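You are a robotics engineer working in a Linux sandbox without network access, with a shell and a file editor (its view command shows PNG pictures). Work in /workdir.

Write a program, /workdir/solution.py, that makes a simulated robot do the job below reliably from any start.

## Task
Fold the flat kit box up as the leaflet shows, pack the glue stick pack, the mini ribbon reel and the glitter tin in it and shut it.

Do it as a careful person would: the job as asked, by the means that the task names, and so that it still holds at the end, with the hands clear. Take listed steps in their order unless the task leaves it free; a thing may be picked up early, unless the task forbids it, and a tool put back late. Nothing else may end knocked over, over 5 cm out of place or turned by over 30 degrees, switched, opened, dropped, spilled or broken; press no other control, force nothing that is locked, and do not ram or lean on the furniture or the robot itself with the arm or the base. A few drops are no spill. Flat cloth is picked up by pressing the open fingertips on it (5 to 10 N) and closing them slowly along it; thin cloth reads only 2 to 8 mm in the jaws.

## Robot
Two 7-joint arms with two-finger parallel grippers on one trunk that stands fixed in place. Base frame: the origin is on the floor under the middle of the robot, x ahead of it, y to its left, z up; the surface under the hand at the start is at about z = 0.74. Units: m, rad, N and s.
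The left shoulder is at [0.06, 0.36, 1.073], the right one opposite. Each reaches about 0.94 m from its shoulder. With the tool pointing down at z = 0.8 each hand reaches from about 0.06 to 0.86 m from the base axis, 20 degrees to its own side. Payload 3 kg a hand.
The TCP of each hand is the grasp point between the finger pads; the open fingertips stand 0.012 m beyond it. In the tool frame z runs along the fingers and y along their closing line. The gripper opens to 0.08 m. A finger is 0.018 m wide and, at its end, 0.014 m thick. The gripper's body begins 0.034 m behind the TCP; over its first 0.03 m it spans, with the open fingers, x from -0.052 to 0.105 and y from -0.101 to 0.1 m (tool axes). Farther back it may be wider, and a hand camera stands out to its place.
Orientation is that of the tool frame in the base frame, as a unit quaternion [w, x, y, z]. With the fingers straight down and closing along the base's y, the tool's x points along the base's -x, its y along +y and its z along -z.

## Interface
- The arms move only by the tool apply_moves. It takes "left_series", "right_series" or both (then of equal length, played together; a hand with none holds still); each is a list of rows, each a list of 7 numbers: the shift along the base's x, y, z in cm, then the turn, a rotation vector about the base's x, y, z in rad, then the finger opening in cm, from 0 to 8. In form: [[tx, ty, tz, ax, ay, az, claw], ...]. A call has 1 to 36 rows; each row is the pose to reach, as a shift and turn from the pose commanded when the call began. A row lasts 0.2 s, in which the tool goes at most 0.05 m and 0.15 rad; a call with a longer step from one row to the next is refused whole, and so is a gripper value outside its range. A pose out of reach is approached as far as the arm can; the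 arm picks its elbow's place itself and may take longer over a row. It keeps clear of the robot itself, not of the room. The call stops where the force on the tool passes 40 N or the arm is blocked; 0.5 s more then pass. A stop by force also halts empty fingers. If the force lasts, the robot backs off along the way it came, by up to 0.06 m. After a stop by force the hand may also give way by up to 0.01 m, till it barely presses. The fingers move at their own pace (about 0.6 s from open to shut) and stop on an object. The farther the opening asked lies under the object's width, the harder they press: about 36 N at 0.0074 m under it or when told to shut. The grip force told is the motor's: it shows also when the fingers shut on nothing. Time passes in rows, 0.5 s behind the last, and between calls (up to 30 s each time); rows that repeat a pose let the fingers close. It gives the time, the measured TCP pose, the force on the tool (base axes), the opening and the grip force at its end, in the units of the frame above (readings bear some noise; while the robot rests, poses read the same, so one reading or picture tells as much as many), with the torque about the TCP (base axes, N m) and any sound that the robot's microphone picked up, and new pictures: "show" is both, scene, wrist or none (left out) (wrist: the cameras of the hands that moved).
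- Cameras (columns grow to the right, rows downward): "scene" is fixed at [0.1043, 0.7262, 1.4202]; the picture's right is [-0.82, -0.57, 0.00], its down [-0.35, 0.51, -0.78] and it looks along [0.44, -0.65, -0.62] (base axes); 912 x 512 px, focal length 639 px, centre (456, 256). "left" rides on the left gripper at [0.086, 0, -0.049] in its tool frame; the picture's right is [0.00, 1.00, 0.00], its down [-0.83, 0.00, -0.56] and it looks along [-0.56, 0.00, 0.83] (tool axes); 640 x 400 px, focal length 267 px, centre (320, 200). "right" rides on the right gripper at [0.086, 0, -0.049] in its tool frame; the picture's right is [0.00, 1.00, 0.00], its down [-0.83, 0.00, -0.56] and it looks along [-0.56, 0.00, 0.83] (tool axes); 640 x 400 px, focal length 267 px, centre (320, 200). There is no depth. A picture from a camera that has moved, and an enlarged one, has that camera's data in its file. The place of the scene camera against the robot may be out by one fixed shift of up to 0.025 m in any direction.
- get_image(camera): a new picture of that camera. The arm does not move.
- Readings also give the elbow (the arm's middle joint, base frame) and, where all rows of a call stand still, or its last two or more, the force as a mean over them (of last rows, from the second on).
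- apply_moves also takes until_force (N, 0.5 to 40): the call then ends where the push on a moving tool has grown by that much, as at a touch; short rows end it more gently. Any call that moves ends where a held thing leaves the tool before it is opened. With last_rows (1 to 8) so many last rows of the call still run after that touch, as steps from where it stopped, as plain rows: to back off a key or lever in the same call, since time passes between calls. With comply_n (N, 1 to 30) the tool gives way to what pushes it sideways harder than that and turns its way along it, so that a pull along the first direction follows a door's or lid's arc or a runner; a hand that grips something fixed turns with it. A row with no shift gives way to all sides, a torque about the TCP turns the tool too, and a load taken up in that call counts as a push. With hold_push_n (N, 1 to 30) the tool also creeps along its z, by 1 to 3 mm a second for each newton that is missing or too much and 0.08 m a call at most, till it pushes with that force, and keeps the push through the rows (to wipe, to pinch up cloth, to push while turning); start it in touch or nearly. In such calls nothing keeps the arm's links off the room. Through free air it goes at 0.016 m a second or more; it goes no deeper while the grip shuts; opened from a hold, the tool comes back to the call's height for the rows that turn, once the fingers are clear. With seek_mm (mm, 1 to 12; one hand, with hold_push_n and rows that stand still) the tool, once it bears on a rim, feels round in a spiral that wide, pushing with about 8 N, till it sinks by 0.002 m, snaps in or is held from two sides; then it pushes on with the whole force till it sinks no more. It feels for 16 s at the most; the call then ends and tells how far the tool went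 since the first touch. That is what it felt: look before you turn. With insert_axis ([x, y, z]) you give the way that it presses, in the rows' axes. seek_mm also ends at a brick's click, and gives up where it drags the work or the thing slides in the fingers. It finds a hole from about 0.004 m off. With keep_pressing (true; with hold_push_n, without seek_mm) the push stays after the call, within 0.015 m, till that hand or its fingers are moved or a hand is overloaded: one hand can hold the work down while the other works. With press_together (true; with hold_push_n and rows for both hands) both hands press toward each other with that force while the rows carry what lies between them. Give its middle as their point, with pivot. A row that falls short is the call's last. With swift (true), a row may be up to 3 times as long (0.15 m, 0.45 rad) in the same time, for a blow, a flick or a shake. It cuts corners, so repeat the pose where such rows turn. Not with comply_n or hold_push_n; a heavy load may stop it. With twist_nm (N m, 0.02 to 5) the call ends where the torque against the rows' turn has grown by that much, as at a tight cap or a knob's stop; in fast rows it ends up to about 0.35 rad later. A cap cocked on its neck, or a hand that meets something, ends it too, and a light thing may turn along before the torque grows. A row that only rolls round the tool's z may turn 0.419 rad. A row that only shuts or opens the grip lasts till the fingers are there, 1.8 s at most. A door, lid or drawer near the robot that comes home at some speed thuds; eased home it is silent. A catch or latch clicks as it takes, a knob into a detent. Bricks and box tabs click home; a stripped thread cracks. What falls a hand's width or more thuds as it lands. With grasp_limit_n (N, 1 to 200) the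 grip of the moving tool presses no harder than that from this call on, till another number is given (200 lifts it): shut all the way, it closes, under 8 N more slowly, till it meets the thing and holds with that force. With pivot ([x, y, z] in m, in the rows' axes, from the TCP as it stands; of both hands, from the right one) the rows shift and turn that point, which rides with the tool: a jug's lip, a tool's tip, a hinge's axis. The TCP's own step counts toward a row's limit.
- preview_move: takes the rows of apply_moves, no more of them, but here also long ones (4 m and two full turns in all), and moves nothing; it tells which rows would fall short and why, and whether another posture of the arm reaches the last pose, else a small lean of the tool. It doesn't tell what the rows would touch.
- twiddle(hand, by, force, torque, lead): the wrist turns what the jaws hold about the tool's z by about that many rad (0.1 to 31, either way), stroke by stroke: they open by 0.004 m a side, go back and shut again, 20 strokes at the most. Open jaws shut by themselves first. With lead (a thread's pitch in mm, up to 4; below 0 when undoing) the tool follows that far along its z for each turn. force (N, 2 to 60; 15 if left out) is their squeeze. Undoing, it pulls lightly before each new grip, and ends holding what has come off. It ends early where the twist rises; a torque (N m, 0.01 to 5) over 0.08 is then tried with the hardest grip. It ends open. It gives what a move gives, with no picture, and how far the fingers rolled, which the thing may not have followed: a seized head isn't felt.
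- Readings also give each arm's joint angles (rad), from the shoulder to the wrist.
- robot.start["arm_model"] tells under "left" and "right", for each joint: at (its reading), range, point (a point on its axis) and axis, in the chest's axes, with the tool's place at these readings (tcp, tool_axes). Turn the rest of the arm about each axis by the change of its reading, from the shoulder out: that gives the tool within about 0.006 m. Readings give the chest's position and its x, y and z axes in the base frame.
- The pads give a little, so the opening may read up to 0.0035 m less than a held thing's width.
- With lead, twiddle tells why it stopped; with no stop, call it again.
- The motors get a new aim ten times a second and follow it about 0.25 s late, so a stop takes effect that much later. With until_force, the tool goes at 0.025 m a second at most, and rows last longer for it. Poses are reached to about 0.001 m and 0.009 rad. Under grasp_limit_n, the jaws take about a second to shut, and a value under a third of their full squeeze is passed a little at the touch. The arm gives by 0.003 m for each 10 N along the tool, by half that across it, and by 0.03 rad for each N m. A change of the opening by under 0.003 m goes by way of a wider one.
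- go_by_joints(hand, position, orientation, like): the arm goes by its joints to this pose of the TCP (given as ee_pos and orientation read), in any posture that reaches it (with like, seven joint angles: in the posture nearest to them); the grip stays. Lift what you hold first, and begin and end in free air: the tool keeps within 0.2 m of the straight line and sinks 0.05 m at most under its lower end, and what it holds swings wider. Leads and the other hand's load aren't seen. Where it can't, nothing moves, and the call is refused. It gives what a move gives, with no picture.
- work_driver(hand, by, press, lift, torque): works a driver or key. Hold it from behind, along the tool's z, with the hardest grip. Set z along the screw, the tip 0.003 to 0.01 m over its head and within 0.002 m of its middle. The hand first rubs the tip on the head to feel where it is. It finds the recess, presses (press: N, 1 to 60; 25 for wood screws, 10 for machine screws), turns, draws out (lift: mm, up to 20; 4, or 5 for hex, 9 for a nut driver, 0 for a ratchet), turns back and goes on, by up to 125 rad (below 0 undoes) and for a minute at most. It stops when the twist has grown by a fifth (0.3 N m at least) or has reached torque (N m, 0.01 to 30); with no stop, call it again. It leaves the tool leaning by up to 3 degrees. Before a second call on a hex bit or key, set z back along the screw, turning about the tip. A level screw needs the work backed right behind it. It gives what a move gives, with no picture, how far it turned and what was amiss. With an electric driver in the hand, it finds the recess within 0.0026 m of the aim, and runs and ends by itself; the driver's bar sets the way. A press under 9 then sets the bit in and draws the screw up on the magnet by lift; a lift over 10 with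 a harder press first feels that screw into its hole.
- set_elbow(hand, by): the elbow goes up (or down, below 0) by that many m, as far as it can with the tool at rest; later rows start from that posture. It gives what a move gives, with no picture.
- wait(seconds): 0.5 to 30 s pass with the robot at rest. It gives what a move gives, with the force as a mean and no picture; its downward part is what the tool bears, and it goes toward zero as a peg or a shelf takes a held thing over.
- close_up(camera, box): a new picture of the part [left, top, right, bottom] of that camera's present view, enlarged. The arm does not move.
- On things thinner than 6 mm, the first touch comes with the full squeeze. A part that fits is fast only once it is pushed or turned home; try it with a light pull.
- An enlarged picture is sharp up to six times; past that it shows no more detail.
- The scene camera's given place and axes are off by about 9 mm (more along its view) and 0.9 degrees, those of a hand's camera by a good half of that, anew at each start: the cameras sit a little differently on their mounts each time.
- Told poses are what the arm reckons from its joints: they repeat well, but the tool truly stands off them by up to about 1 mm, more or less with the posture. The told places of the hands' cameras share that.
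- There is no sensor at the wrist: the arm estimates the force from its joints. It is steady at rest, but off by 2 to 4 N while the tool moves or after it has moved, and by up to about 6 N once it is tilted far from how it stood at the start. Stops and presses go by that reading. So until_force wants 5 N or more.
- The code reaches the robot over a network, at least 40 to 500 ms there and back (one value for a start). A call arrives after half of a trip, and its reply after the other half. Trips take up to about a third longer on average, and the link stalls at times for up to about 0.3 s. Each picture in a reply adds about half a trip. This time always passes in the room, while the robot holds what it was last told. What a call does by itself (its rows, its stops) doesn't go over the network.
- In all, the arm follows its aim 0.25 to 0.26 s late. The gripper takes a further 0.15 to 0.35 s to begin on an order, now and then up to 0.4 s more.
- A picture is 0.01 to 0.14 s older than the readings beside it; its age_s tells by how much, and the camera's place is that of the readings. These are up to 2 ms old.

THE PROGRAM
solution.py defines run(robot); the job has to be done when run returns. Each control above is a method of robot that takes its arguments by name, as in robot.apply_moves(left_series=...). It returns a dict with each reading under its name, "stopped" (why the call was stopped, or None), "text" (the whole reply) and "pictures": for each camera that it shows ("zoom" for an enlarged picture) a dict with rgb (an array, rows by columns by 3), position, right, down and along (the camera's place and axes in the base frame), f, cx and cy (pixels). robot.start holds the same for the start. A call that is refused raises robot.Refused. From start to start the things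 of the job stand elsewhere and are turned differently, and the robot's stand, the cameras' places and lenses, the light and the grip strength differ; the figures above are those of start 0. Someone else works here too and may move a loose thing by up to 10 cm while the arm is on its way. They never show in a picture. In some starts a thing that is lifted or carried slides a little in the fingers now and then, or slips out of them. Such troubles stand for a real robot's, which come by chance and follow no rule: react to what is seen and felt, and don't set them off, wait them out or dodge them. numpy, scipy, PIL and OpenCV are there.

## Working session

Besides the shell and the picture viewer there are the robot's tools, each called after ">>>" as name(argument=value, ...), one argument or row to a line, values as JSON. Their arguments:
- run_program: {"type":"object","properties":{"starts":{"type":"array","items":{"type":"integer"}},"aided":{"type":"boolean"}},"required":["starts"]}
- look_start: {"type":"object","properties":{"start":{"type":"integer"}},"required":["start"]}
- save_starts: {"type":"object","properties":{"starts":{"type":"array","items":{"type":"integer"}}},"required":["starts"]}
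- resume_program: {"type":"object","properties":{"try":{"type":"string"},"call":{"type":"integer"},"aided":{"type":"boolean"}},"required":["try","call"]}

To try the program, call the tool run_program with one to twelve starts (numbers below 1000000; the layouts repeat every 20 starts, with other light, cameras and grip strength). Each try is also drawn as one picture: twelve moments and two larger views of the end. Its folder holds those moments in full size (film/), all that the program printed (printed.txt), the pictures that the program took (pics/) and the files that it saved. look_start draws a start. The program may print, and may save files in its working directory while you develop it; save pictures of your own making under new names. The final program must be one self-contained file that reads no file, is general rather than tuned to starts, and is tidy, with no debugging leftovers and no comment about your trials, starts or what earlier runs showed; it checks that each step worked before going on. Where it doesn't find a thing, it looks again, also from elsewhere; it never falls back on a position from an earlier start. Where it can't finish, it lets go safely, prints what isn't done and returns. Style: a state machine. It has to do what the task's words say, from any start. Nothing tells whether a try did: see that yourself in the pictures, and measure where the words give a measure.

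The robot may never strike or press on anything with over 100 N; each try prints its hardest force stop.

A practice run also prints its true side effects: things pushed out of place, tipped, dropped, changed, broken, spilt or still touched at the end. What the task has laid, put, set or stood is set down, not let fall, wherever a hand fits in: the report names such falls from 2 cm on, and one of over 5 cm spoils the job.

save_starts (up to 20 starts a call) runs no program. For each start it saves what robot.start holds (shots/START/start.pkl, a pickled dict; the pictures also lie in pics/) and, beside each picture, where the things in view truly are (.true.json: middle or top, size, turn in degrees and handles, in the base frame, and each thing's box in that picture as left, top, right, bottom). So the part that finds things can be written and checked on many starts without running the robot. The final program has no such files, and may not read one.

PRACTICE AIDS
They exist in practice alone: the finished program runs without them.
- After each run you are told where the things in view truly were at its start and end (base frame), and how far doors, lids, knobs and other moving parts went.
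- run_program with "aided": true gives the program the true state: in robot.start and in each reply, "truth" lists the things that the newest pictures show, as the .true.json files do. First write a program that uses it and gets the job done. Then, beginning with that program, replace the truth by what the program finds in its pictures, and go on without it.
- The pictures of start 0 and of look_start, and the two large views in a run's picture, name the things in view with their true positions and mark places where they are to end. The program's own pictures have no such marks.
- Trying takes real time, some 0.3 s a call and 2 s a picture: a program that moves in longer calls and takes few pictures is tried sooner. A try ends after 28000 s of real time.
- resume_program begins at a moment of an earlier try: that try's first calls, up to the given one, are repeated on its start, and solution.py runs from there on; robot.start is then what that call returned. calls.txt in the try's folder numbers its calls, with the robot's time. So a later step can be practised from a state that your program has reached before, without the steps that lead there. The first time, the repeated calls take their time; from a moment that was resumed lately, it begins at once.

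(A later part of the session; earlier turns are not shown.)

```bash
cd /workdir; ls; wc -l prog/*.py; cat prog/a_core.py
```

```text
__pycache__
dev
pics
prog
runs
shots
solution.py
start0
  353 prog/a_core.py
   23 prog/b_vision.py
  568 prog/c_job.py
  101 prog/d_dev.py
   53 prog/dry.py
   58 prog/x1.py
   60 prog/x2.py
 1216 total
"""Folds the flat kit box, packs the three things from the tray in it and shuts it.

Lengths are in mm and angles in degrees. The manoeuvres are written in the box's frame: its origin
lies on the table under the middle of the box's floor, y points to the lid and x to the far side.

Folded card springs back by about two fifths, so the sides, the ears and the lid's wings are bent
far past square. The lid's flap is not: its spring against the front wall keeps the lid shut.
"""
import re
from typing import NamedTuple

import cv2
import numpy as np
from scipy.optimize import least_squares
from scipy.spatial.transform import Rotation

X, Y, Z = np.eye(3)
TABLE_HEIGHT = 740.0
FINGER_REACH = 12.0   # from the TCP to the fingertips
FINGER_EDGE = 8.5     # from a fingertip's middle to its edge on the camera's side
CAMERA_MOUNT = np.array([86.0, 0.0, -49.0])


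class Failed(Exception):
    """A step did not have its effect."""


# ---------------------------------------------------------------- geometry

def cos(degrees):
    return np.cos(np.radians(degrees))


def sin(degrees):
    return np.sin(np.radians(degrees))


def unit(vector):
    return np.asarray(vector, float) / np.linalg.norm(vector)


def wrap(degrees, period=360):
    return (degrees + period / 2) % period - period / 2


def heading(degrees):
    return cos(degrees) * X + sin(degrees) * Y


def rotation(axis, degrees):
    return Rotation.from_rotvec(unit(axis) * np.radians(degrees)).as_matrix()


def rotation_vector(matrix):
    return Rotation.from_matrix(matrix).as_rotvec()


class Pose(NamedTuple):
    """The TCP's place, the tool's axes and the jaws' opening; None leaves one as it is."""
    p: np.ndarray = None
    R: np.ndarray = None
    w: float = None

    def shifted(self, by):
        return self._replace(p=self.p + by)

    def turned(self, pivot, axis, degrees):
        R = rotation(axis, degrees)
        return Pose(pivot + R @ (self.p - pivot), R @ self.R, self.w)

    def opened(self, w):
        return self._replace(w=max(w, 0.0))

    @property
    def tip(self):
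        return self.p + FINGER_REACH * self.R[:, 2]


STAY = Pose()


class Frame:
    """A frame that lies flat on the table."""

    def __init__(self, x, y, yaw, z=TABLE_HEIGHT):
        self.origin, self.yaw, self.R = np.array([x, y, z], float), yaw, rotation(Z, yaw)

    def placed(self, x, y, yaw):
        return Frame(x, y, yaw, self.origin[2])

    def to_base(self, points):
        return np.asarray(points) @ self.R.T + self.origin

    def to_local(self, points):
        return (np.asarray(points) - self.origin) @ self.R

    def pose_to_base(self, pose):
        return Pose(None if pose.p is None else self.to_base(pose.p),
                    None if pose.R is None else self.R @ pose.R, pose.w)

    def pose_to_local(self, pose):
        return Pose(self.to_local(pose.p), self.R.T @ pose.R, pose.w)


def tool(camera, lean=0, toward=X, tilt=0):
    """Fingers down with the camera on the given side; the wrist leans that way, then tilts."""
    upright = np.column_stack([camera, np.cross(camera, Z), -Z])
    return rotation(np.cross(Z, toward), tilt) @ rotation(np.cross(Z, camera), lean) @ upright


def tip(point, R, w, edge=0.0, finger=None, back=0.0):
    """The pose that puts the fingertips at a point.

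    By default that is the spot midway between them. `finger` picks the inner face of the finger
    on that side, `back` goes from there into the finger and `edge` toward the camera.
    """
    side = 0 if finger is None else np.sign(R[:, 1] @ finger)
    return Pose(np.asarray(point, float) - R @ [edge, side * (w / 2 + back), FINGER_REACH], R, w)


def camera_at(point, camera, lean):
    """The pose that puts the hand's camera at a point, with the fingers wide out of its way."""
    R = tool(camera, lean)
    return Pose(np.asarray(point, float) - R @ CAMERA_MOUNT, R, 80)


def on_panel(hinge, outward, angle, r, out=1.5):
    """A point r from the hinge of a panel raised by the angle; at out=1.5 on its outer face."""
    return (hinge + r * (cos(angle) * outward + sin(angle) * Z)
            + out * (sin(angle) * outward - cos(angle) * Z))


# ---------------------------------------------------------------- the robot

class Kinematics:
    """Finds an elbow-up posture of one arm, well inside its joints' ranges."""

    def __init__(self, start, hand):
        model = start["arm_model"][hand]
        axes, chest = np.array(start["chest axes"]).T, np.array(start["chest position"])
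        self.zero, self.range = np.array(model["at"]), np.array(model["range"])
        self.points = 1000 * (np.array(model["point"]) @ axes.T + chest)
        self.axes = np.array([unit(axes @ axis) for axis in model["axis"]])
        self.tcp = 1000 * (axes @ model["tcp"] + chest)
        self.tool_axes = axes @ np.array(model["tool_axes"]).T
        self.side = 1 if hand == "left" else -1

    def forward(self, joints):
        """The TCP, the tool's axes and how far the elbow is swung out from straight up (rad)."""
        R, shift, points = np.eye(3), np.zeros(3), []
        turns = Rotation.from_rotvec(self.axes * (joints - self.zero)[:, None]).as_matrix()
        for turn, point in zip(turns, self.points):
            points.append(R @ point + shift)
            shift, R = shift + R @ (point - turn @ point), R @ turn
        reach, elbow = unit(points[4] - points[0]), points[3] - points[0]
        up = unit(Z - reach * reach[2])
        swing = np.arctan2(self.side * elbow @ np.cross(up, reach), elbow @ up)
        return R @ self.tcp + shift, R @ self.tool_axes, swing

    def posture(self, pose):
        reach = pose.p - self.points[0]
        bearing = np.arctan2(reach[1], reach[0])
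        roll = self.side * (np.arctan2(-pose.R[0, 1], pose.R[1, 1]) - bearing)
        middle = self.range[6].mean()
        low, high = self.range[:, 0] + 0.15, self.range[:, 1] - 0.15
        seed = np.clip([-self.side * bearing, 0.4, 0, 2.1, 0, 0.7, middle + wrap(roll - middle, 2 * np.pi)],
                       low + 0.01, high - 0.01)

        def misfit(joints):
            p, R, swing = self.forward(joints)
            return np.r_[(p - pose.p) / 10, 20 * rotation_vector(R @ pose.R.T),
                         0.5 * (swing - 0.17), 0.03 * (joints - seed)]

        return least_squares(misfit, seed, bounds=(low, high), max_nfev=60).x


class Rig:
    """Both arms, the newest readings and the frame in which poses are given."""

    def __init__(self, robot):
        self.robot, self.reply, self.frame = robot, robot.start, Frame(0, 0, 0)
        self.left, self.right = Arm(self, "left"), Arm(self, "right")
        self.clicks = 0

    def call(self, control, **arguments):
        try:
            self.reply = {**self.reply, **getattr(self.robot, control)(**arguments)}
        except self.robot.Refused as refusal:
            raise Failed(f"the robot refused a move ({refusal})")
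        self.clicks += sum(line.count("click") for line in re.findall(r"heard:.*", self.reply["text"]))

    def rows(self, paths, step):
        """Cuts paths of equally many poses into rows short enough for the robot."""
        rows = {arm: [arm.target] for arm in paths}
        for poses in zip(*paths.values()):
            legs, count = [], 1
            for arm, pose in zip(paths, poses):
                a = rows[arm][-1]
                b = Pose(*(old if new is None else new
                           for old, new in zip(a, self.frame.pose_to_base(pose))))
                turn = rotation_vector(b.R @ a.R.T)
                length = max(np.linalg.norm(b.p - a.p) / step, np.linalg.norm(turn) / 0.12)
                count = max(count, int(np.ceil(length - 1e-6)))
                legs.append((arm, a, b, turn))
            for arm, a, b, turn in legs:
                rows[arm] += [Pose(a.p + k * (b.p - a.p), Rotation.from_rotvec(k * turn).as_matrix() @ a.R,
                                   a.w + k * (b.w - a.w)) for k in np.arange(1, count + 1) / count]
        return {arm: series[1:] for arm, series in rows.items()}

    def follow(self, paths, step=40, carrying=False, **options):
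        """Moves one or both arms along their paths; tells whether a touch asked for ended that."""
        rows = self.rows(paths, step)
        total, done, jolts = min(map(len, rows.values())), 0, 0
        for _ in range(total + 10):
            if done == total:
                return False
            part = {arm: series[done:done + 36] for arm, series in rows.items()}
            self.call("apply_moves", **{arm.name + "_series": arm.series(part[arm]) for arm in part}, **options)
            stopped, text = self.reply["stopped"] or "", self.reply["text"]
            short = max(map(float, re.findall(r"short by ([\d.]+) m", text)), default=0) > 0.003
            for arm in part:
                arm.target, arm.bearing = part[arm][-1], 0
                arm.sunk |= "hold_push_n" in options
                if stopped or "out of reach" in text or "hold_push_n" in options:
                    arm.settle()
            row = int((re.findall(r"in row (\d+)", stopped) or [1])[0])
            if "passed its limit" in stopped:
                jolts += 1
                self.renew_presses()
            if "left the tool" in stopped and not carrying:
                done += row - 1   # card that slides off a pad counts as a lost load, though it is meant to
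            elif stopped and "until_force" in options:
                return True
            elif "passed its limit" in stopped and "hold_push_n" in options and jolts < 3:
                done += row - 1   # the first touch of hard things gives a short jolt
            elif stopped or short:
                raise Failed(f"a move was cut short ({stopped.split(';')[0] or 'out of reach'})")
            else:
                done = min(total, done + 36)
        raise Failed("a move was interrupted again and again")

    def renew_presses(self):
        """A stop by force ends the other hand's press too."""
        for arm in (self.left, self.right):
            if arm.bearing:
                arm.settle()
                arm.press(arm.bearing)


class Arm:
    """One arm with its gripper and its camera."""

    def __init__(self, rig, name):
        self.rig, self.name = rig, name
        self.kinematics = Kinematics(rig.robot.start, name)
        self.target = self.measured   # the commanded pose, in the base frame
        self.sunk = False             # whether a push has taken that pose off the measured one
        self.bearing = 0              # the force with which it keeps pressing down
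        self.job = None               # what the hand keeps holding between steps
        self.mount = np.zeros(6)      # how far the camera sits off its told place

    def reading(self, key):
        return np.array(self.rig.reply[f"{self.name}_{key}"], float)

    @property
    def measured(self):
        R = Rotation.from_quat(np.roll(self.reading("orientation"), -1)).as_matrix()
        return Pose(1000 * self.reading("ee_pos"), R, self.width)

    @property
    def aim(self):
        return self.rig.frame.pose_to_local(self.target)

    @property
    def width(self):
        return 1000 * float(self.reading("gripper_width"))

    @property
    def force(self):
        return self.reading("contact_force") @ self.rig.frame.R

    def settle(self):
        """Takes the measured pose for the commanded one, as the robot does after a stop."""
        self.target = self.measured._replace(w=self.target.w)

    def series(self, rows):
        return [[*map(float, (row.p - self.target.p) / 10), *map(float, rotation_vector(row.R @ self.target.R.T)),
                 float(np.clip(row.w / 10, 0, 8))] for row in rows]

    def follow(self, *poses, step=40, **options):
        return self.rig.follow({self: poses}, step, **options)

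    def fly(self, pose):
        """Goes through free air to a pose, into a posture that suits what follows."""
        goal = self.rig.frame.pose_to_base(pose)
        self.rig.call("go_by_joints", hand=self.name, position=(goal.p / 1000).tolist(),
                      orientation=np.roll(Rotation.from_matrix(goal.R).as_quat(), 1).tolist(),
                      like=self.kinematics.posture(goal).tolist())
        self.job, self.sunk, self.bearing = None, False, 0
        if self.rig.reply["stopped"]:
            self.settle()
            raise Failed(f"the {self.name} arm was stopped on its way ({self.rig.reply['stopped']})")
        self.target = goal._replace(w=self.target.w)
        if abs(pose.w - self.target.w) > 0.5:
            self.follow(Pose(w=pose.w))

    def rise(self, height):
        """Goes up into free air, where the commanded pose can be read anew after a push."""
        self.follow(self.aim.shifted(height * Z), STAY)
        if self.sunk:
            self.settle()
        self.job, self.sunk = None, False

    def touch(self, direction, reach):
        """Creeps on until the hand meets something, and tells whether it did."""
        return self.follow(self.aim.shifted(reach * direction), step=2, until_force=6)

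    def graze(self):
        """Comes down till the fingertips just touch the table; the first touch bounces a little."""
        if self.touch(-Z, 10):
            self.follow(self.aim.shifted(-4 * Z), step=0.4, until_force=5)

    def push(self, direction, newtons, shifts, **options):
        """Leans gently on what the hand touches, then goes through the shifts while pushing that way."""
        axis = (self.rig.frame.R @ direction).tolist()
        self.follow(STAY, STAY, STAY, hold_push_n=5, insert_axis=axis)
        self.follow(*[self.aim.shifted(shift) for shift in shifts], hold_push_n=newtons, insert_axis=axis, **options)

    def press(self, newtons):
        """Bears down, and goes on doing so until this hand is moved."""
        self.push(-Z, newtons, np.zeros((5, 3)), keep_pressing=True)
        self.bearing = newtons

    def ease(self, height):
        """Ends a press, but keeps the grip."""
        job = self.job
        self.rise(height)
        self.job = job

    def land(self, pose):
        """Comes down on something that is expected at the pose."""
        self.fly(pose.shifted(max(60, 110 - pose.tip[2]) * Z))
        self.follow(pose.shifted(7 * Z))
        if not self.touch(-Z, 14):
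            raise Failed("there was nothing under the fingers")

    def press_on(self, pose, newtons):
        self.land(pose)
        self.press(newtons)

    def look(self):
        self.rig.call("get_image", camera=self.name)
        return View(self.rig.reply["pictures"][self.name], self)
```

```bash
cd /workdir; cat prog/c_job.py
```

```text
# ---------------------------------------------------------------- the job

NEAR, FAR = -1, 1
FRONT, BACK = -1, 1
FRONT_HINGE = np.array([0, -81.5, 1.5])
BACK_HINGE = np.array([0, 81.5, 1.5])
WALL, LID, WING, FLAP = 45.0, 152.5, 38.0, 37.0

LID_VIEW = camera_at((0, 230, 250), Y, -12)
FRONT_VIEW = camera_at((0, -240, 200), -Y, 8)
TOP_VIEW = camera_at((0, -60, 270), -Y, -15)
LEFT_ASIDE = camera_at((0, 420, 330), Y, 0)
RIGHT_ASIDE = camera_at((-20, -300, 260), -Y, 0)
DEEP_PINCH = tip((0, -78.8, 10), tool(-X, -8), 0)


def side_hinge(side, y):
    return np.array([86.5 * side, y, 1.5])


def on_lid(back, lid, r, out=1.5):
    return on_panel(on_panel(BACK_HINGE, Y, back, WALL, 0), Y, back + lid, r, out)


def astride(edge_of, outward, angle, slant, R, depth=16, gap=0, w=None, edge=0):
    """Fingers on both sides of a panel's free edge, slanting to it; at 90 degrees they pinch it."""
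    tilt = slant - angle
    w = w or (3 + depth * cos(slant)) / sin(slant)
    point = on_panel(edge_of, outward, 90 - tilt, -depth, gap)
    return tip(point, rotation(np.cross(Z, outward), tilt) @ R, w, edge, outward).opened(w - 3)


class Job:
    """The state machine: each state does one step, checks it and names the next state."""

    def __init__(self, robot):
        self.rig = Rig(robot)
        self.left, self.right = self.rig.left, self.rig.right
        self.angles = dict.fromkeys(PANELS, 0.0)
        self.table_edge = self.work_x = None
        self.grip = None
        self.unpacked = list(THINGS)

    def run(self):
        state, failures = "survey", {}
        while state != "done":
            try:
                state = getattr(self, state)()
            except Failed as failure:
                print(f"{state}: {failure}")
                failures[state] = failures.get(state, 0) + 1
                self.let_go()
                if failures[state] >= 1:
                    return

    def let_go(self):
        for arm in (self.left, self.right):
            arm.settle()
            arm.job = None

    # ---- ways to hold the box

    def hold_floor(self, arm, x, y, lean, w):
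        if arm.job != "floor":
            arm.press_on(tip((x, y, 3), tool(np.sign(y) * Y, lean), w, FINGER_EDGE), 20)
            arm.job = "floor"

    def pinch_near_side(self):
        if self.right.job == "side":
            return
        R, point = tool(-Y, 20), on_panel(side_hinge(NEAR, -30), -X, 90, 28, 0)
        outside = tip(point, R, 80, FINGER_EDGE, -X)
        if self.right.job != "at side":
            self.right.fly(outside.shifted([-22, 0, 90]))
            self.right.follow(outside.shifted(-22 * X))
        self.right.follow(outside, tip(point, R, 20, FINGER_EDGE, -X), tip(point, R, 0, FINGER_EDGE),
                          STAY, STAY, step=10)
        if not 1 < self.right.width < 5:
            raise Failed("the near side is not between the fingers")
        self.right.job, self.grip = "side", self.right.target

    def pinch_front_wall(self):
        if self.right.job == "front wall":
            return
        pose = tip((0, -78, 20), tool(-X), 30)
        self.right.fly(pose.shifted(100 * Z))
        self.right.follow(pose, Pose(w=0), STAY, STAY)
        if not 7 < self.right.width < 12:
            raise Failed("the doubled front wall is not between the fingers")
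        self.right.job, self.grip = "front wall", self.right.target

    def unpinch(self):
        self.right.follow(Pose(w=32), STAY)
        self.right.rise(100)

    @property
    def held(self):
        """The pose in which the right hand has pinched the box."""
        return self.rig.frame.pose_to_local(self.grip)

    def slide_to(self, x, y):
        """Draws the pinched box over the table to stand square at that place."""
        held = self.held
        self.rig.frame = self.rig.frame.placed(x, y, 0)
        self.left.fly(LEFT_ASIDE)
        self.right.follow(held, STAY, step=15)
        self.grip = self.right.target

    # ---- getting ready

    def survey(self):
        self.rig.frame = self.rig.frame.placed(0, 0, 0)
        self.right.fly(camera_at((360, -300, 450), -X, -15))
        self.left.fly(camera_at((360, 200, 470), -X, -18))
        self.find_blank()
        self.work_x = max(445, self.table_edge + 110)
        return "calibrate"

    def calibrate(self):
        views = []
        for arm, poses, aside in (
                (self.left, (camera_at((-60, 70, 340), -X, -22), camera_at((0, 170, 330), Y, -15)), LEFT_ASIDE),
                (self.right, (camera_at((-150, -90, 280), -X, -5), camera_at((-20, -170, 280), -Y, -3)), RIGHT_ASIDE)):
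            for pose in poses:
                arm.fly(pose)
                views.append(arm.look())
            arm.fly(aside)
        self.fit_cameras(views)
        return "near_side"

    # ---- the sides

    def pry_side(self, arm, side, y, w, newtons):
        """Rubs a fingertip up the edge of a flat side until the crease gives."""
        outward = side * X

        def at(r, z):
            return tip(side_hinge(side, y) + r * outward + (z - 1.5) * Z, tool(-X), w, 9 * side)

        arm.fly(at(52, 110))
        for _ in range(4):
            arm.follow(at(52, 6))
            arm.graze()
            arm.touch(-outward, 24)
            arm.push(-outward, newtons,
                     [WALL * ((cos(a) - 1) * outward + sin(a) * Z) for a in (*[0] * 6, *np.arange(3, 41, 3.5))])
            log('  pry', arm.force, arm.aim.tip)
            carried = arm.force @ outward > 6
            arm.follow(arm.aim.shifted((0 if carried else 5) * Z), at(57, 30), STAY)
            arm.settle()
            if carried:
                arm.rise(80)
                return
        raise Failed("the side's edge did not come up")

    def lift_side(self, arm, side, y, camera):
        """Gets a finger under the pried side and stands it up."""
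        R = tool(camera, 20, side * X, 2.7)

        def at(r, z):
            return tip((side * (86.5 + r), y, z), R, 80, FINGER_EDGE, side * X)

        arm.fly(at(53, 110))
        arm.follow(at(53, 4))
        arm.follow(at(41, 4), *[at(WALL * cos(a) + 1.5 * sin(a) - np.interp(a, (15, 30, 50, 70), (7, 6, 4, 2)),
                                   max(4, WALL * sin(a) - 5))
                                for a in (15, 20, 30, 40, 50, 60, 70, 80, 88, 95)], step=8)

    def overfold_side(self, arm, side, y, camera):
        R = tool(camera, 20, side * X, 2.7)

        def at(angle, r):
            return tip(on_panel(side_hinge(side, y), side * X, angle, r), R, 80, FINGER_EDGE, side * X)

        arm.follow(*[at(a, np.interp(a, (95, 120), (38, 33))) for a in (*range(100, 151, 10), 159)], STAY, step=4)
        arm.follow(*[at(a, 33) for a in (135, 120, 105, 90, 75)], step=8)

    def near_side(self):
        self.hold_floor(self.left, 42, 20, 30, 60)
        self.pry_side(self.right, NEAR, -35, 40, 15)
        self.locate(self.right, FRONT_VIEW)
        self.lift_side(self.right, NEAR, -30, -Y)
        self.overfold_side(self.right, NEAR, -30, -Y)
        self.right.job = "at side"
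        self.pinch_near_side()
        self.angles["near side"] = 90
        self.left.rise(100)
        return "far_side"

    def brace(self):
        """One finger bears on the floor, and the other backs the foot of the near side."""
        if self.right.job == "brace":
            return

        def at(w, z):
            return tip((-44, -64, z), tool(-Y), w, 0, X)

        if self.right.job == "side":
            self.right.follow(self.held.opened(30), at(66, 30), at(66, 8), step=15)
            self.right.touch(-Z, 10)
        else:
            self.right.land(at(66, 3))
        self.right.follow(STAY, STAY, STAY, hold_push_n=5, insert_axis=[0, 0, -1])
        self.right.follow(STAY, *[at(w, 3) for w in (62, 58, 54, 50, 46, 44)], STAY, hold_push_n=12, insert_axis=[0, 0, -1])
        self.right.press(20)
        self.right.job = "brace"

    def square_up(self, x, y, pinch):
        """Draws the box to that place, unless it stands there already."""
        frame = self.rig.frame
        if np.hypot(frame.origin[0] - x, frame.origin[1] - y) > 10 or abs(frame.yaw) > 2.5:
            pinch()
            self.slide_to(x, y)

    def far_side(self):
        self.locate(self.left, LID_VIEW)
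        self.square_up(self.work_x, WORK_Y, self.pinch_near_side)
        self.brace()
        self.locate(self.left, LID_VIEW)
        self.pry_side(self.left, FAR, 25, 80, 18)
        self.locate(self.left, LID_VIEW)
        self.lift_side(self.left, FAR, 50, Y)
        self.overfold_side(self.left, FAR, 50, Y)
        self.left.rise(100)
        self.angles["far side"] = 75
        self.locate(self.left, LID_VIEW)
        self.right.follow(self.right.aim.shifted(12 * Z), Pose(w=66))
        self.right.rise(80)
        self.angles["near side"] = 75
        return "back_ears"

    # ---- the ears

    def fold_ear(self, arm, side, end):
        """One finger sweeps the ear round and presses it flat, while the other backs the side."""
        hinge = np.array([side * 91.5, end * 74.5, 20])

        def at(angle, backing=110):
            R = tool(end * Y, np.interp(angle, (-22, 40), (32, 20)) if side == NEAR else 20)
            point = hinge + [-side * (35 * sin(angle) - 12 * cos(angle)), end * (35 * cos(angle) + 12 * sin(angle)), 0]
            return tip(point, R, max(4, backing - side * point[0] - 7), 0, -side * X, 7)

        arm.fly(at(-26).shifted([-15 * side, 30 * end, 75]))
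        arm.follow(at(-26).shifted(36 * Z), at(-26))
        arm.follow(*[at(a) for a in (-12, 0, 20, 40, 60, 80, 95)], at(105, 98), at(112, 90), at(125, 90),
                   at(140, 90), step=7)
        arm.follow(tip((side * 81, end * 43.5, 20), tool(end * Y, 20), 14), STAY, STAY, step=4)
        arm.follow(at(140, 90), at(125, 90), at(112, 90), at(95, 92), STAY, at(95, 92).shifted(70 * Z), step=10)

    def back_ears(self):
        self.locate(self.left, LID_VIEW)
        self.square_up(self.work_x, WORK_Y, self.pinch_near_side)
        if self.right.job == "side":
            self.unpinch()
        self.hold_floor(self.right, 0, -60, 4, 80)
        self.locate(self.left, LID_VIEW)
        self.fold_ear(self.left, FAR, BACK)
        self.angles["far back ear"] = 89
        self.locate(self.left, LID_VIEW)
        self.fold_ear(self.left, NEAR, BACK)
        self.angles["near back ear"] = 89
        self.locate(self.left, LID_VIEW)
        self.right.rise(80)
        return "front_ears"

    def front_ears(self):
        self.right.fly(RIGHT_ASIDE)
        self.locate(self.left, LID_VIEW)
        self.hold_floor(self.left, 0, 36, 4, 80)
        self.fold_ear(self.right, FAR, FRONT)
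        self.angles["far front ear"] = 89
        self.locate(self.right, FRONT_VIEW)
        self.fold_ear(self.right, NEAR, FRONT)
        self.angles["near front ear"] = 89
        return "front_wall"

    # ---- the doubled front wall

    def front_wall(self):
        """Rubs the long front panel off the table and stands it up against the ears."""
        arm = self.right
        self.locate(arm, FRONT_VIEW)
        self.hold_floor(self.left, 0, 36, 4, 80)

        def at(r, z, lean=0):
            return tip((0, -81.5 - r, z), tool(-Y, lean), 30, -9)

        arm.fly(at(104.5, 110))
        arm.follow(at(104.5, 6))
        arm.graze()
        arm.touch(Y, 24)
        arm.push(Y, 14, [(0, z * z / 130, z) for z in (*[0] * 5, 1, 2, 3, 4, 5, 7, 9, 11, 13, 15)])
        arm.follow(at(88, 21), at(83, 27), at(77, 32), at(72, 36), step=3)
        arm.follow(at(99.5, 35), at(104.5, 5))
        arm.settle()
        arm.follow(at(100.5, 3), at(89, 7), at(80, 18, 4), at(71, 27, 10),
                   *[at(75 * cos(a), 75 * sin(a), min(22, a / 2)) for a in range(30, 111, 10)], step=6)
        arm.follow(at(-10, 85, 22), at(30, 90, 22), at(50, 130, 20))
        self.angles.update({"front wall": 45, "wall top": 5, "inner wall": 22})
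        self.left.rise(100)
        return "inner_wall"

    def hold_back_ears(self):
        """Bears down on both back ears, which draws the sides upright."""
        def at(z, w):
            return tip((0, 78.5, z), tool(Y, 22), w, 2)

        self.left.fly(at(130, 80))
        self.left.follow(at(56, 80))
        if not self.left.touch(-Z, 14):
            raise Failed("the back ears are not under the fingers")
        z = self.left.aim.tip[2]
        self.left.follow(*[pose for k in np.linspace(0, 1, 5)
                           for pose in (at(z - 2 + k * (38.5 - z), 80 - 22 * k), STAY)])
        self.left.press(28)

    def inner_wall(self):
        """Rolls the front wall over the ears and pinches its inner half down."""
        arm = self.right
        arm.fly(RIGHT_ASIDE)
        self.locate(self.left, LID_VIEW)
        self.hold_back_ears()

        def finger(point, tilt=20):
            return tip(point, tool(-X, 0, -Y, tilt), 45, 0, Y, 12)

        def by_crease(front, top, clear=0):
            crease = on_panel(on_panel(FRONT_HINGE, -Y, front, WALL, 0), -Y, front + top, 7, 0)
            return finger(on_panel(crease, -Y, front + top + 22, 7, 1.5 + clear))

        def over(angle, r):
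            return finger((0, -81.5 + r * sin(angle), 46.5 + r * cos(angle)))

        def around(angle, r, tilt, lean=0):
            y, z = -75 + r * cos(angle) + 1.5 * sin(angle), 49 - r * sin(angle) + 1.5 * cos(angle)
            return tip((0, y, z), tool(-X, lean, -Y, tilt), (y + 83.3) / cos(tilt), 0, Y)

        # The narrow wall top is bent first, from close by: else the weaker crease takes the whole bend.
        arm.fly(by_crease(40, 5, 25).shifted(80 * Z))
        arm.follow(by_crease(40, 5, 25))
        arm.follow(*[by_crease(a, 5) for a in range(50, 91, 10)], step=6)
        arm.follow(*[by_crease(92, a) for a in (20, 35, 50)], finger((0, -69, 51), 8), finger((0, -68, 47), 0),
                   finger((0, -67.5, 41), 0), STAY, step=2)
        arm.follow(finger((0, -68, 49), 0), over(42, 15), over(55, 30), over(62, 44), over(72, 46),
                   around(-5, 36, 20), around(20, 35, 20), around(40, 34, 15), around(55, 34, 10),
                   around(62, 38, 5, -4), around(70, 39, 2, -8), around(80, 39, 0, -8), DEEP_PINCH, step=4)
        arm.follow(STAY, STAY, STAY, STAY)
        if not 7 < arm.width < 14:
            raise Failed("the inner wall did not come down")
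        return "lock_tabs"

    def lock_tabs(self):
        """Holds the inner wall lightly, so that its tabs stand over their slots, and bears on it with the palm."""
        arm, clicks = self.right, self.rig.clicks
        for w in (8.7, 9.3, 8.3, 9.0, 8.7):
            arm.follow(DEEP_PINCH.opened(14), STAY, STAY)
            arm.follow(Pose(w=w), STAY, STAY)
            arm.press(16)
            arm.press(29)
            log('  palm', arm.aim.tip, arm.force, arm.width)
            arm.follow(arm.aim.shifted(12 * Z), STAY, step=4)
            arm.settle()
            if self.rig.clicks > clicks:
                break
            arm.follow(DEEP_PINCH, STAY, STAY, STAY)
        arm.follow(Pose(w=36), STAY)
        arm.rise(65)
        if self.rig.clicks == clicks:
            raise Failed("the tabs did not click into their slots")
        on_top = tip((0, -76, 51), tool(-X), 0)
        arm.follow(on_top.shifted(25 * Z), STAY, STAY, on_top.shifted(6 * Z))
        arm.touch(-Z, 15)
        arm.press(29)
        log('  top', arm.aim.tip, arm.force)
        arm.rise(30)
        arm.follow(arm.aim.shifted([0, -130, 50]))
        self.left.rise(100)
        self.angles.update(dict.fromkeys(("near side", "far side", "front wall", "wall top", "inner wall"), 90))
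        return "back_wall"

    # ---- the back wall and the lid's flap and wings

    def raise_lid(self, length):
        """Tips the box to get a finger under the flat lid's end, and stands the back wall up."""
        def at(back, lean, lid=0, beyond=0):
            slope = max(back + lid, 90 - lean)
            point = on_panel(on_lid(back, lid, length + beyond), Y, slope, -20, 0)
            return tip(point, tool(Y, lean), 30, -FINGER_EDGE)

        self.left.fly(tip((0, length + 170, 130), tool(Y, 30), 30, -FINGER_EDGE))
        self.right.follow(self.held.turned(-83 * Y, X, 7), STAY, step=10)
        self.left.follow(at(8, 35, beyond=40), at(8, 35, beyond=3), at(12, 35), step=20)
        self.right.follow(self.held, step=10)
        self.left.follow(at(15, 38), at(20, 42), at(25, 45), *[at(a, 45) for a in range(30, 91, 10)],
                         at(90, 45, 10), at(90, 45, 20), STAY,
                         at(90, 45, 10), *[at(a, 45) for a in range(90, 49, -10)], at(45, 45, beyond=40), step=20)

    def back_wall(self):
        self.right.fly(RIGHT_ASIDE)
        self.locate(self.left, LID_VIEW)
        self.pinch_front_wall()
        self.slide_to(self.work_x, 705 - self.work_x)
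        self.locate(self.left, LID_VIEW)
        self.raise_lid(LID + FLAP)
        self.angles.update({"back wall": 48, "lid": 4})
        return "flap"

    def flap(self):
        """Hooks the flap, pinches it and folds it square while taking the lid down to the table."""
        arm = self.left

        def at(back, angle, slant=90, **spread):
            edge = on_panel(on_lid(0, 0, LID, 0), Y, angle, FLAP)
            return astride(edge, Y, angle, slant, tool(-X), **spread).turned(BACK_HINGE, X, back)

        arm.fly(at(64, 0, 48, depth=8, gap=24, w=50))
        arm.follow(*[at(a, 0, 48, depth=8, gap=24, w=50) for a in (55, 45, 35, 25)],
                   at(25, 0, 48, gap=6, w=35), at(25, 0, 48), STAY, step=20)
        arm.follow(*[at(25, a, 48 + a) for a in range(7, 43, 7)], STAY, STAY, step=8)
        if not 1 < arm.width < 5:
            raise Failed("the flap is not between the fingers")
        arm.follow(*[at(25 * (95 - a) / 53, a) for a in range(50, 96, 9)], STAY, step=12)
        arm.follow(at(0, 80), at(1, 70), at(1, 70, gap=15, w=45), STAY, step=10)
        arm.rise(90)
        self.angles.update({"back wall": 1, "lid": 1, "flap": 48})
        return "near_wing"

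    def fold_wing(self, side, pivot):
        """Rolls the box to bring a wing off the table, folds it up in a pinch and presses it flat."""
        arm, outward = self.left, side * X
        self.locate(arm, LID_VIEW)
        self.pinch_front_wall()

        def rolled(pose, roll):
            return pose.turned(-pivot * outward, Y, -side * roll)

        def at(roll, angle, slant=90, **spread):
            edge = on_panel(np.array([82 * side, 230, 1.5]), outward, angle, WING)
            return rolled(astride(edge, outward, angle, slant, tool(Y, 10), edge=4, **spread), roll)

        def over(x, z, w=40, y=220, lean=0):
            return tip((side * (82 + x), y, z), tool(Y, lean), w, 0, outward)

        arm.fly(at(38, 0, 48, depth=-40, gap=6, w=60))
        self.right.follow(*[rolled(self.held, roll) for roll in np.linspace(0, 38, 5)], STAY)
        arm.follow(at(38, 0, 48, gap=6, w=60), at(38, 0, 48, gap=2, w=35), at(38, 0, 48), STAY, step=20)
        arm.follow(*[at(38, a, 48 + a) for a in range(7, 43, 7)], STAY, STAY, step=8)
        if not 1 < arm.width < 5:
            raise Failed("the wing is not between the fingers")
        angles = (50, 60, 70, 80, 90, 100, 108)
        self.rig.follow({arm: [at(max(0, 80 - a), a) for a in angles],
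                         self.right: [rolled(self.held, max(0, 80 - a)) for a in angles]}, step=12)
        arm.follow(at(0, 95), at(0, 80), over(14, 25, 45, 226, 10), over(32, 31, 60, 226, 10), over(32, 35, 60),
                   step=10)
        self.right.press(28)
        arm.follow(over(0, 35, 60), over(-10, 33), over(-18, 27), over(-24, 19), over(-28, 11), over(-30, 4), STAY,
                   step=4)
        arm.follow(over(-31, 15), over(-26, 26), over(-15, 36), over(0, 42), over(10, 45), over(10, 100), step=10)
        self.right.ease(16)
        self.right.follow(self.held, STAY)

    def near_wing(self):
        self.fold_wing(NEAR, 120)
        self.angles["near wing"] = 91
        return "far_wing"

    def far_wing(self):
        self.fold_wing(FAR, 88)
        self.angles["far wing"] = 91
        return "open_lid"

    def open_lid(self):
        self.locate(self.left, LID_VIEW)
        self.pinch_front_wall()
        self.raise_lid(LID)
        self.angles.update({"back wall": 40, "lid": 6})
        self.left.fly(LEFT_ASIDE)
        self.unpinch()
        return "pack"

    # ---- packing

    def pack(self):
        arm, name = self.right, self.unpacked[0]
        thing = THINGS[name]
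        self.locate(arm, TOP_VIEW)
        place, camera = self.find_thing(name)
        grasp = tip((*place, 8), tool(camera), thing.width + 18)
        arm.fly(grasp.shifted(90 * Z))
        arm.follow(grasp.shifted(22 * Z))
        arm.follow(grasp, step=5, until_force=8)
        arm.follow(Pose(w=thing.width - 7), STAY, STAY)
        if abs(arm.width - thing.width) > 5:
            raise Failed(f"the {name} is not between the fingers")
        R, w = tool(unit(thing.camera)), arm.aim.w
        x, y = thing.spot
        arm.follow(arm.aim.shifted(26 * Z), tip((x, -170, 34), R, w), tip((x, -150, 63), R, w),
                   tip((x, y, 63), R, w), tip((x, y, 18), R, w), step=20, carrying=True)
        arm.follow(tip((x, y, 4), R, w), step=2, until_force=6, carrying=True)
        arm.follow(arm.aim.shifted(Z).opened(thing.width + 7), STAY, STAY)
        arm.rise(100)
        self.unpacked.remove(name)
        return "pack" if self.unpacked else "crease_lid"

    # ---- shutting

    def crease_lid(self):
        """Bends the lid's own crease, so that the lid comes to stand steeply over the box."""
        self.locate(self.right, TOP_VIEW)
        self.pinch_front_wall()
        self.unpinch()
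        self.right.press_on(tip((0, -78, 48), tool(-Y, 49), 70, FINGER_EDGE), 12)

        def under_end(back, beyond=0):
            return tip(on_panel(on_lid(back, 0, LID + beyond), Y, max(back, 45), -20, 0), tool(Y, 45), 30, -FINGER_EDGE)

        def on_back(back, lid, clear=0):
            return tip(on_lid(back, lid, LID - 20, 1.5 + clear), tool(Y, 45), 30, -FINGER_EDGE)

        self.left.fly(under_end(28, 45))
        self.left.follow(under_end(28), under_end(35), under_end(45), *[on_back(a, 5) for a in range(50, 91, 10)],
                         *[on_back(90, a) for a in (15, 24, 32, 40, 48)], STAY, on_back(90, 40), on_back(75, 32),
                         on_back(60, 28), on_back(45, 24), on_back(30, 20, 10), step=20)
        return "shut"

    def shut(self):
        """The left fingers hold the back wall up and the lid down; the right ones tuck the flap in."""
        def behind(back, lid, tilt, r=93, clear=0):
            return tip(on_lid(back, lid, r, 1.5 + clear), tool(-X, 0, Y, tilt), 80, 0, -Y, 13)

        def clamp(slope, clear=0):
            return tip((0, 83.5 + clear, 40), tool(-X, 0, Y, slope + 5), 80, 0, Y)

        def tucker(point):
            return tip(point, tool(-Y, 30), 70, -FINGER_EDGE)

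        def on_flap(slope, angle, clear=0):
            return tucker(on_panel(on_lid(90, 90 - slope, LID, 0), Y, 180 - slope + angle, 23, 1.5 + clear))

        self.left.fly(behind(40, 22, 48, 100, 50))
        self.left.follow(behind(40, 22, 48), behind(55, 25, 50), behind(70, 30, 50), behind(85, 38, 50), step=20)
        self.left.follow(clamp(42, 1), step=15)
        self.right.follow(self.right.aim.shifted(9 * Z), self.right.aim.shifted([0, -70, 12]))
        self.right.settle()
        self.left.follow(clamp(35), clamp(27), STAY, step=15)
        self.right.follow(tucker((0, -150, 75)), tucker((0, -135, 135)), on_flap(27, 45, 12), step=20)
        tuck = ((25, 65), (23, 85), (20, 100), (17, 108), (17, 108), (14, 109))
        self.rig.follow({self.right: [on_flap(*stage) for stage in tuck],
                         self.left: [clamp(slope) for slope, _ in tuck]}, step=4)
        self.left.follow(clamp(11), clamp(9), STAY, step=3)
        self.right.follow(tucker((0, -90, 66)), tucker((0, -140, 100)), step=10)
        self.left.follow(clamp(6), clamp(3), clamp(1), STAY, step=3)
        self.left.follow(clamp(2, 5), clamp(6, 8))
        self.left.rise(100)
        self.angles.update({"back wall": 87, "lid": 93, "flap": 86})
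        return "inspect"

    def inspect(self):
        self.left.fly(LEFT_ASIDE)
        self.locate(self.right, TOP_VIEW)
        self.right.fly(RIGHT_ASIDE)
        return "done"


def run(robot):
    Job(robot).run()
```

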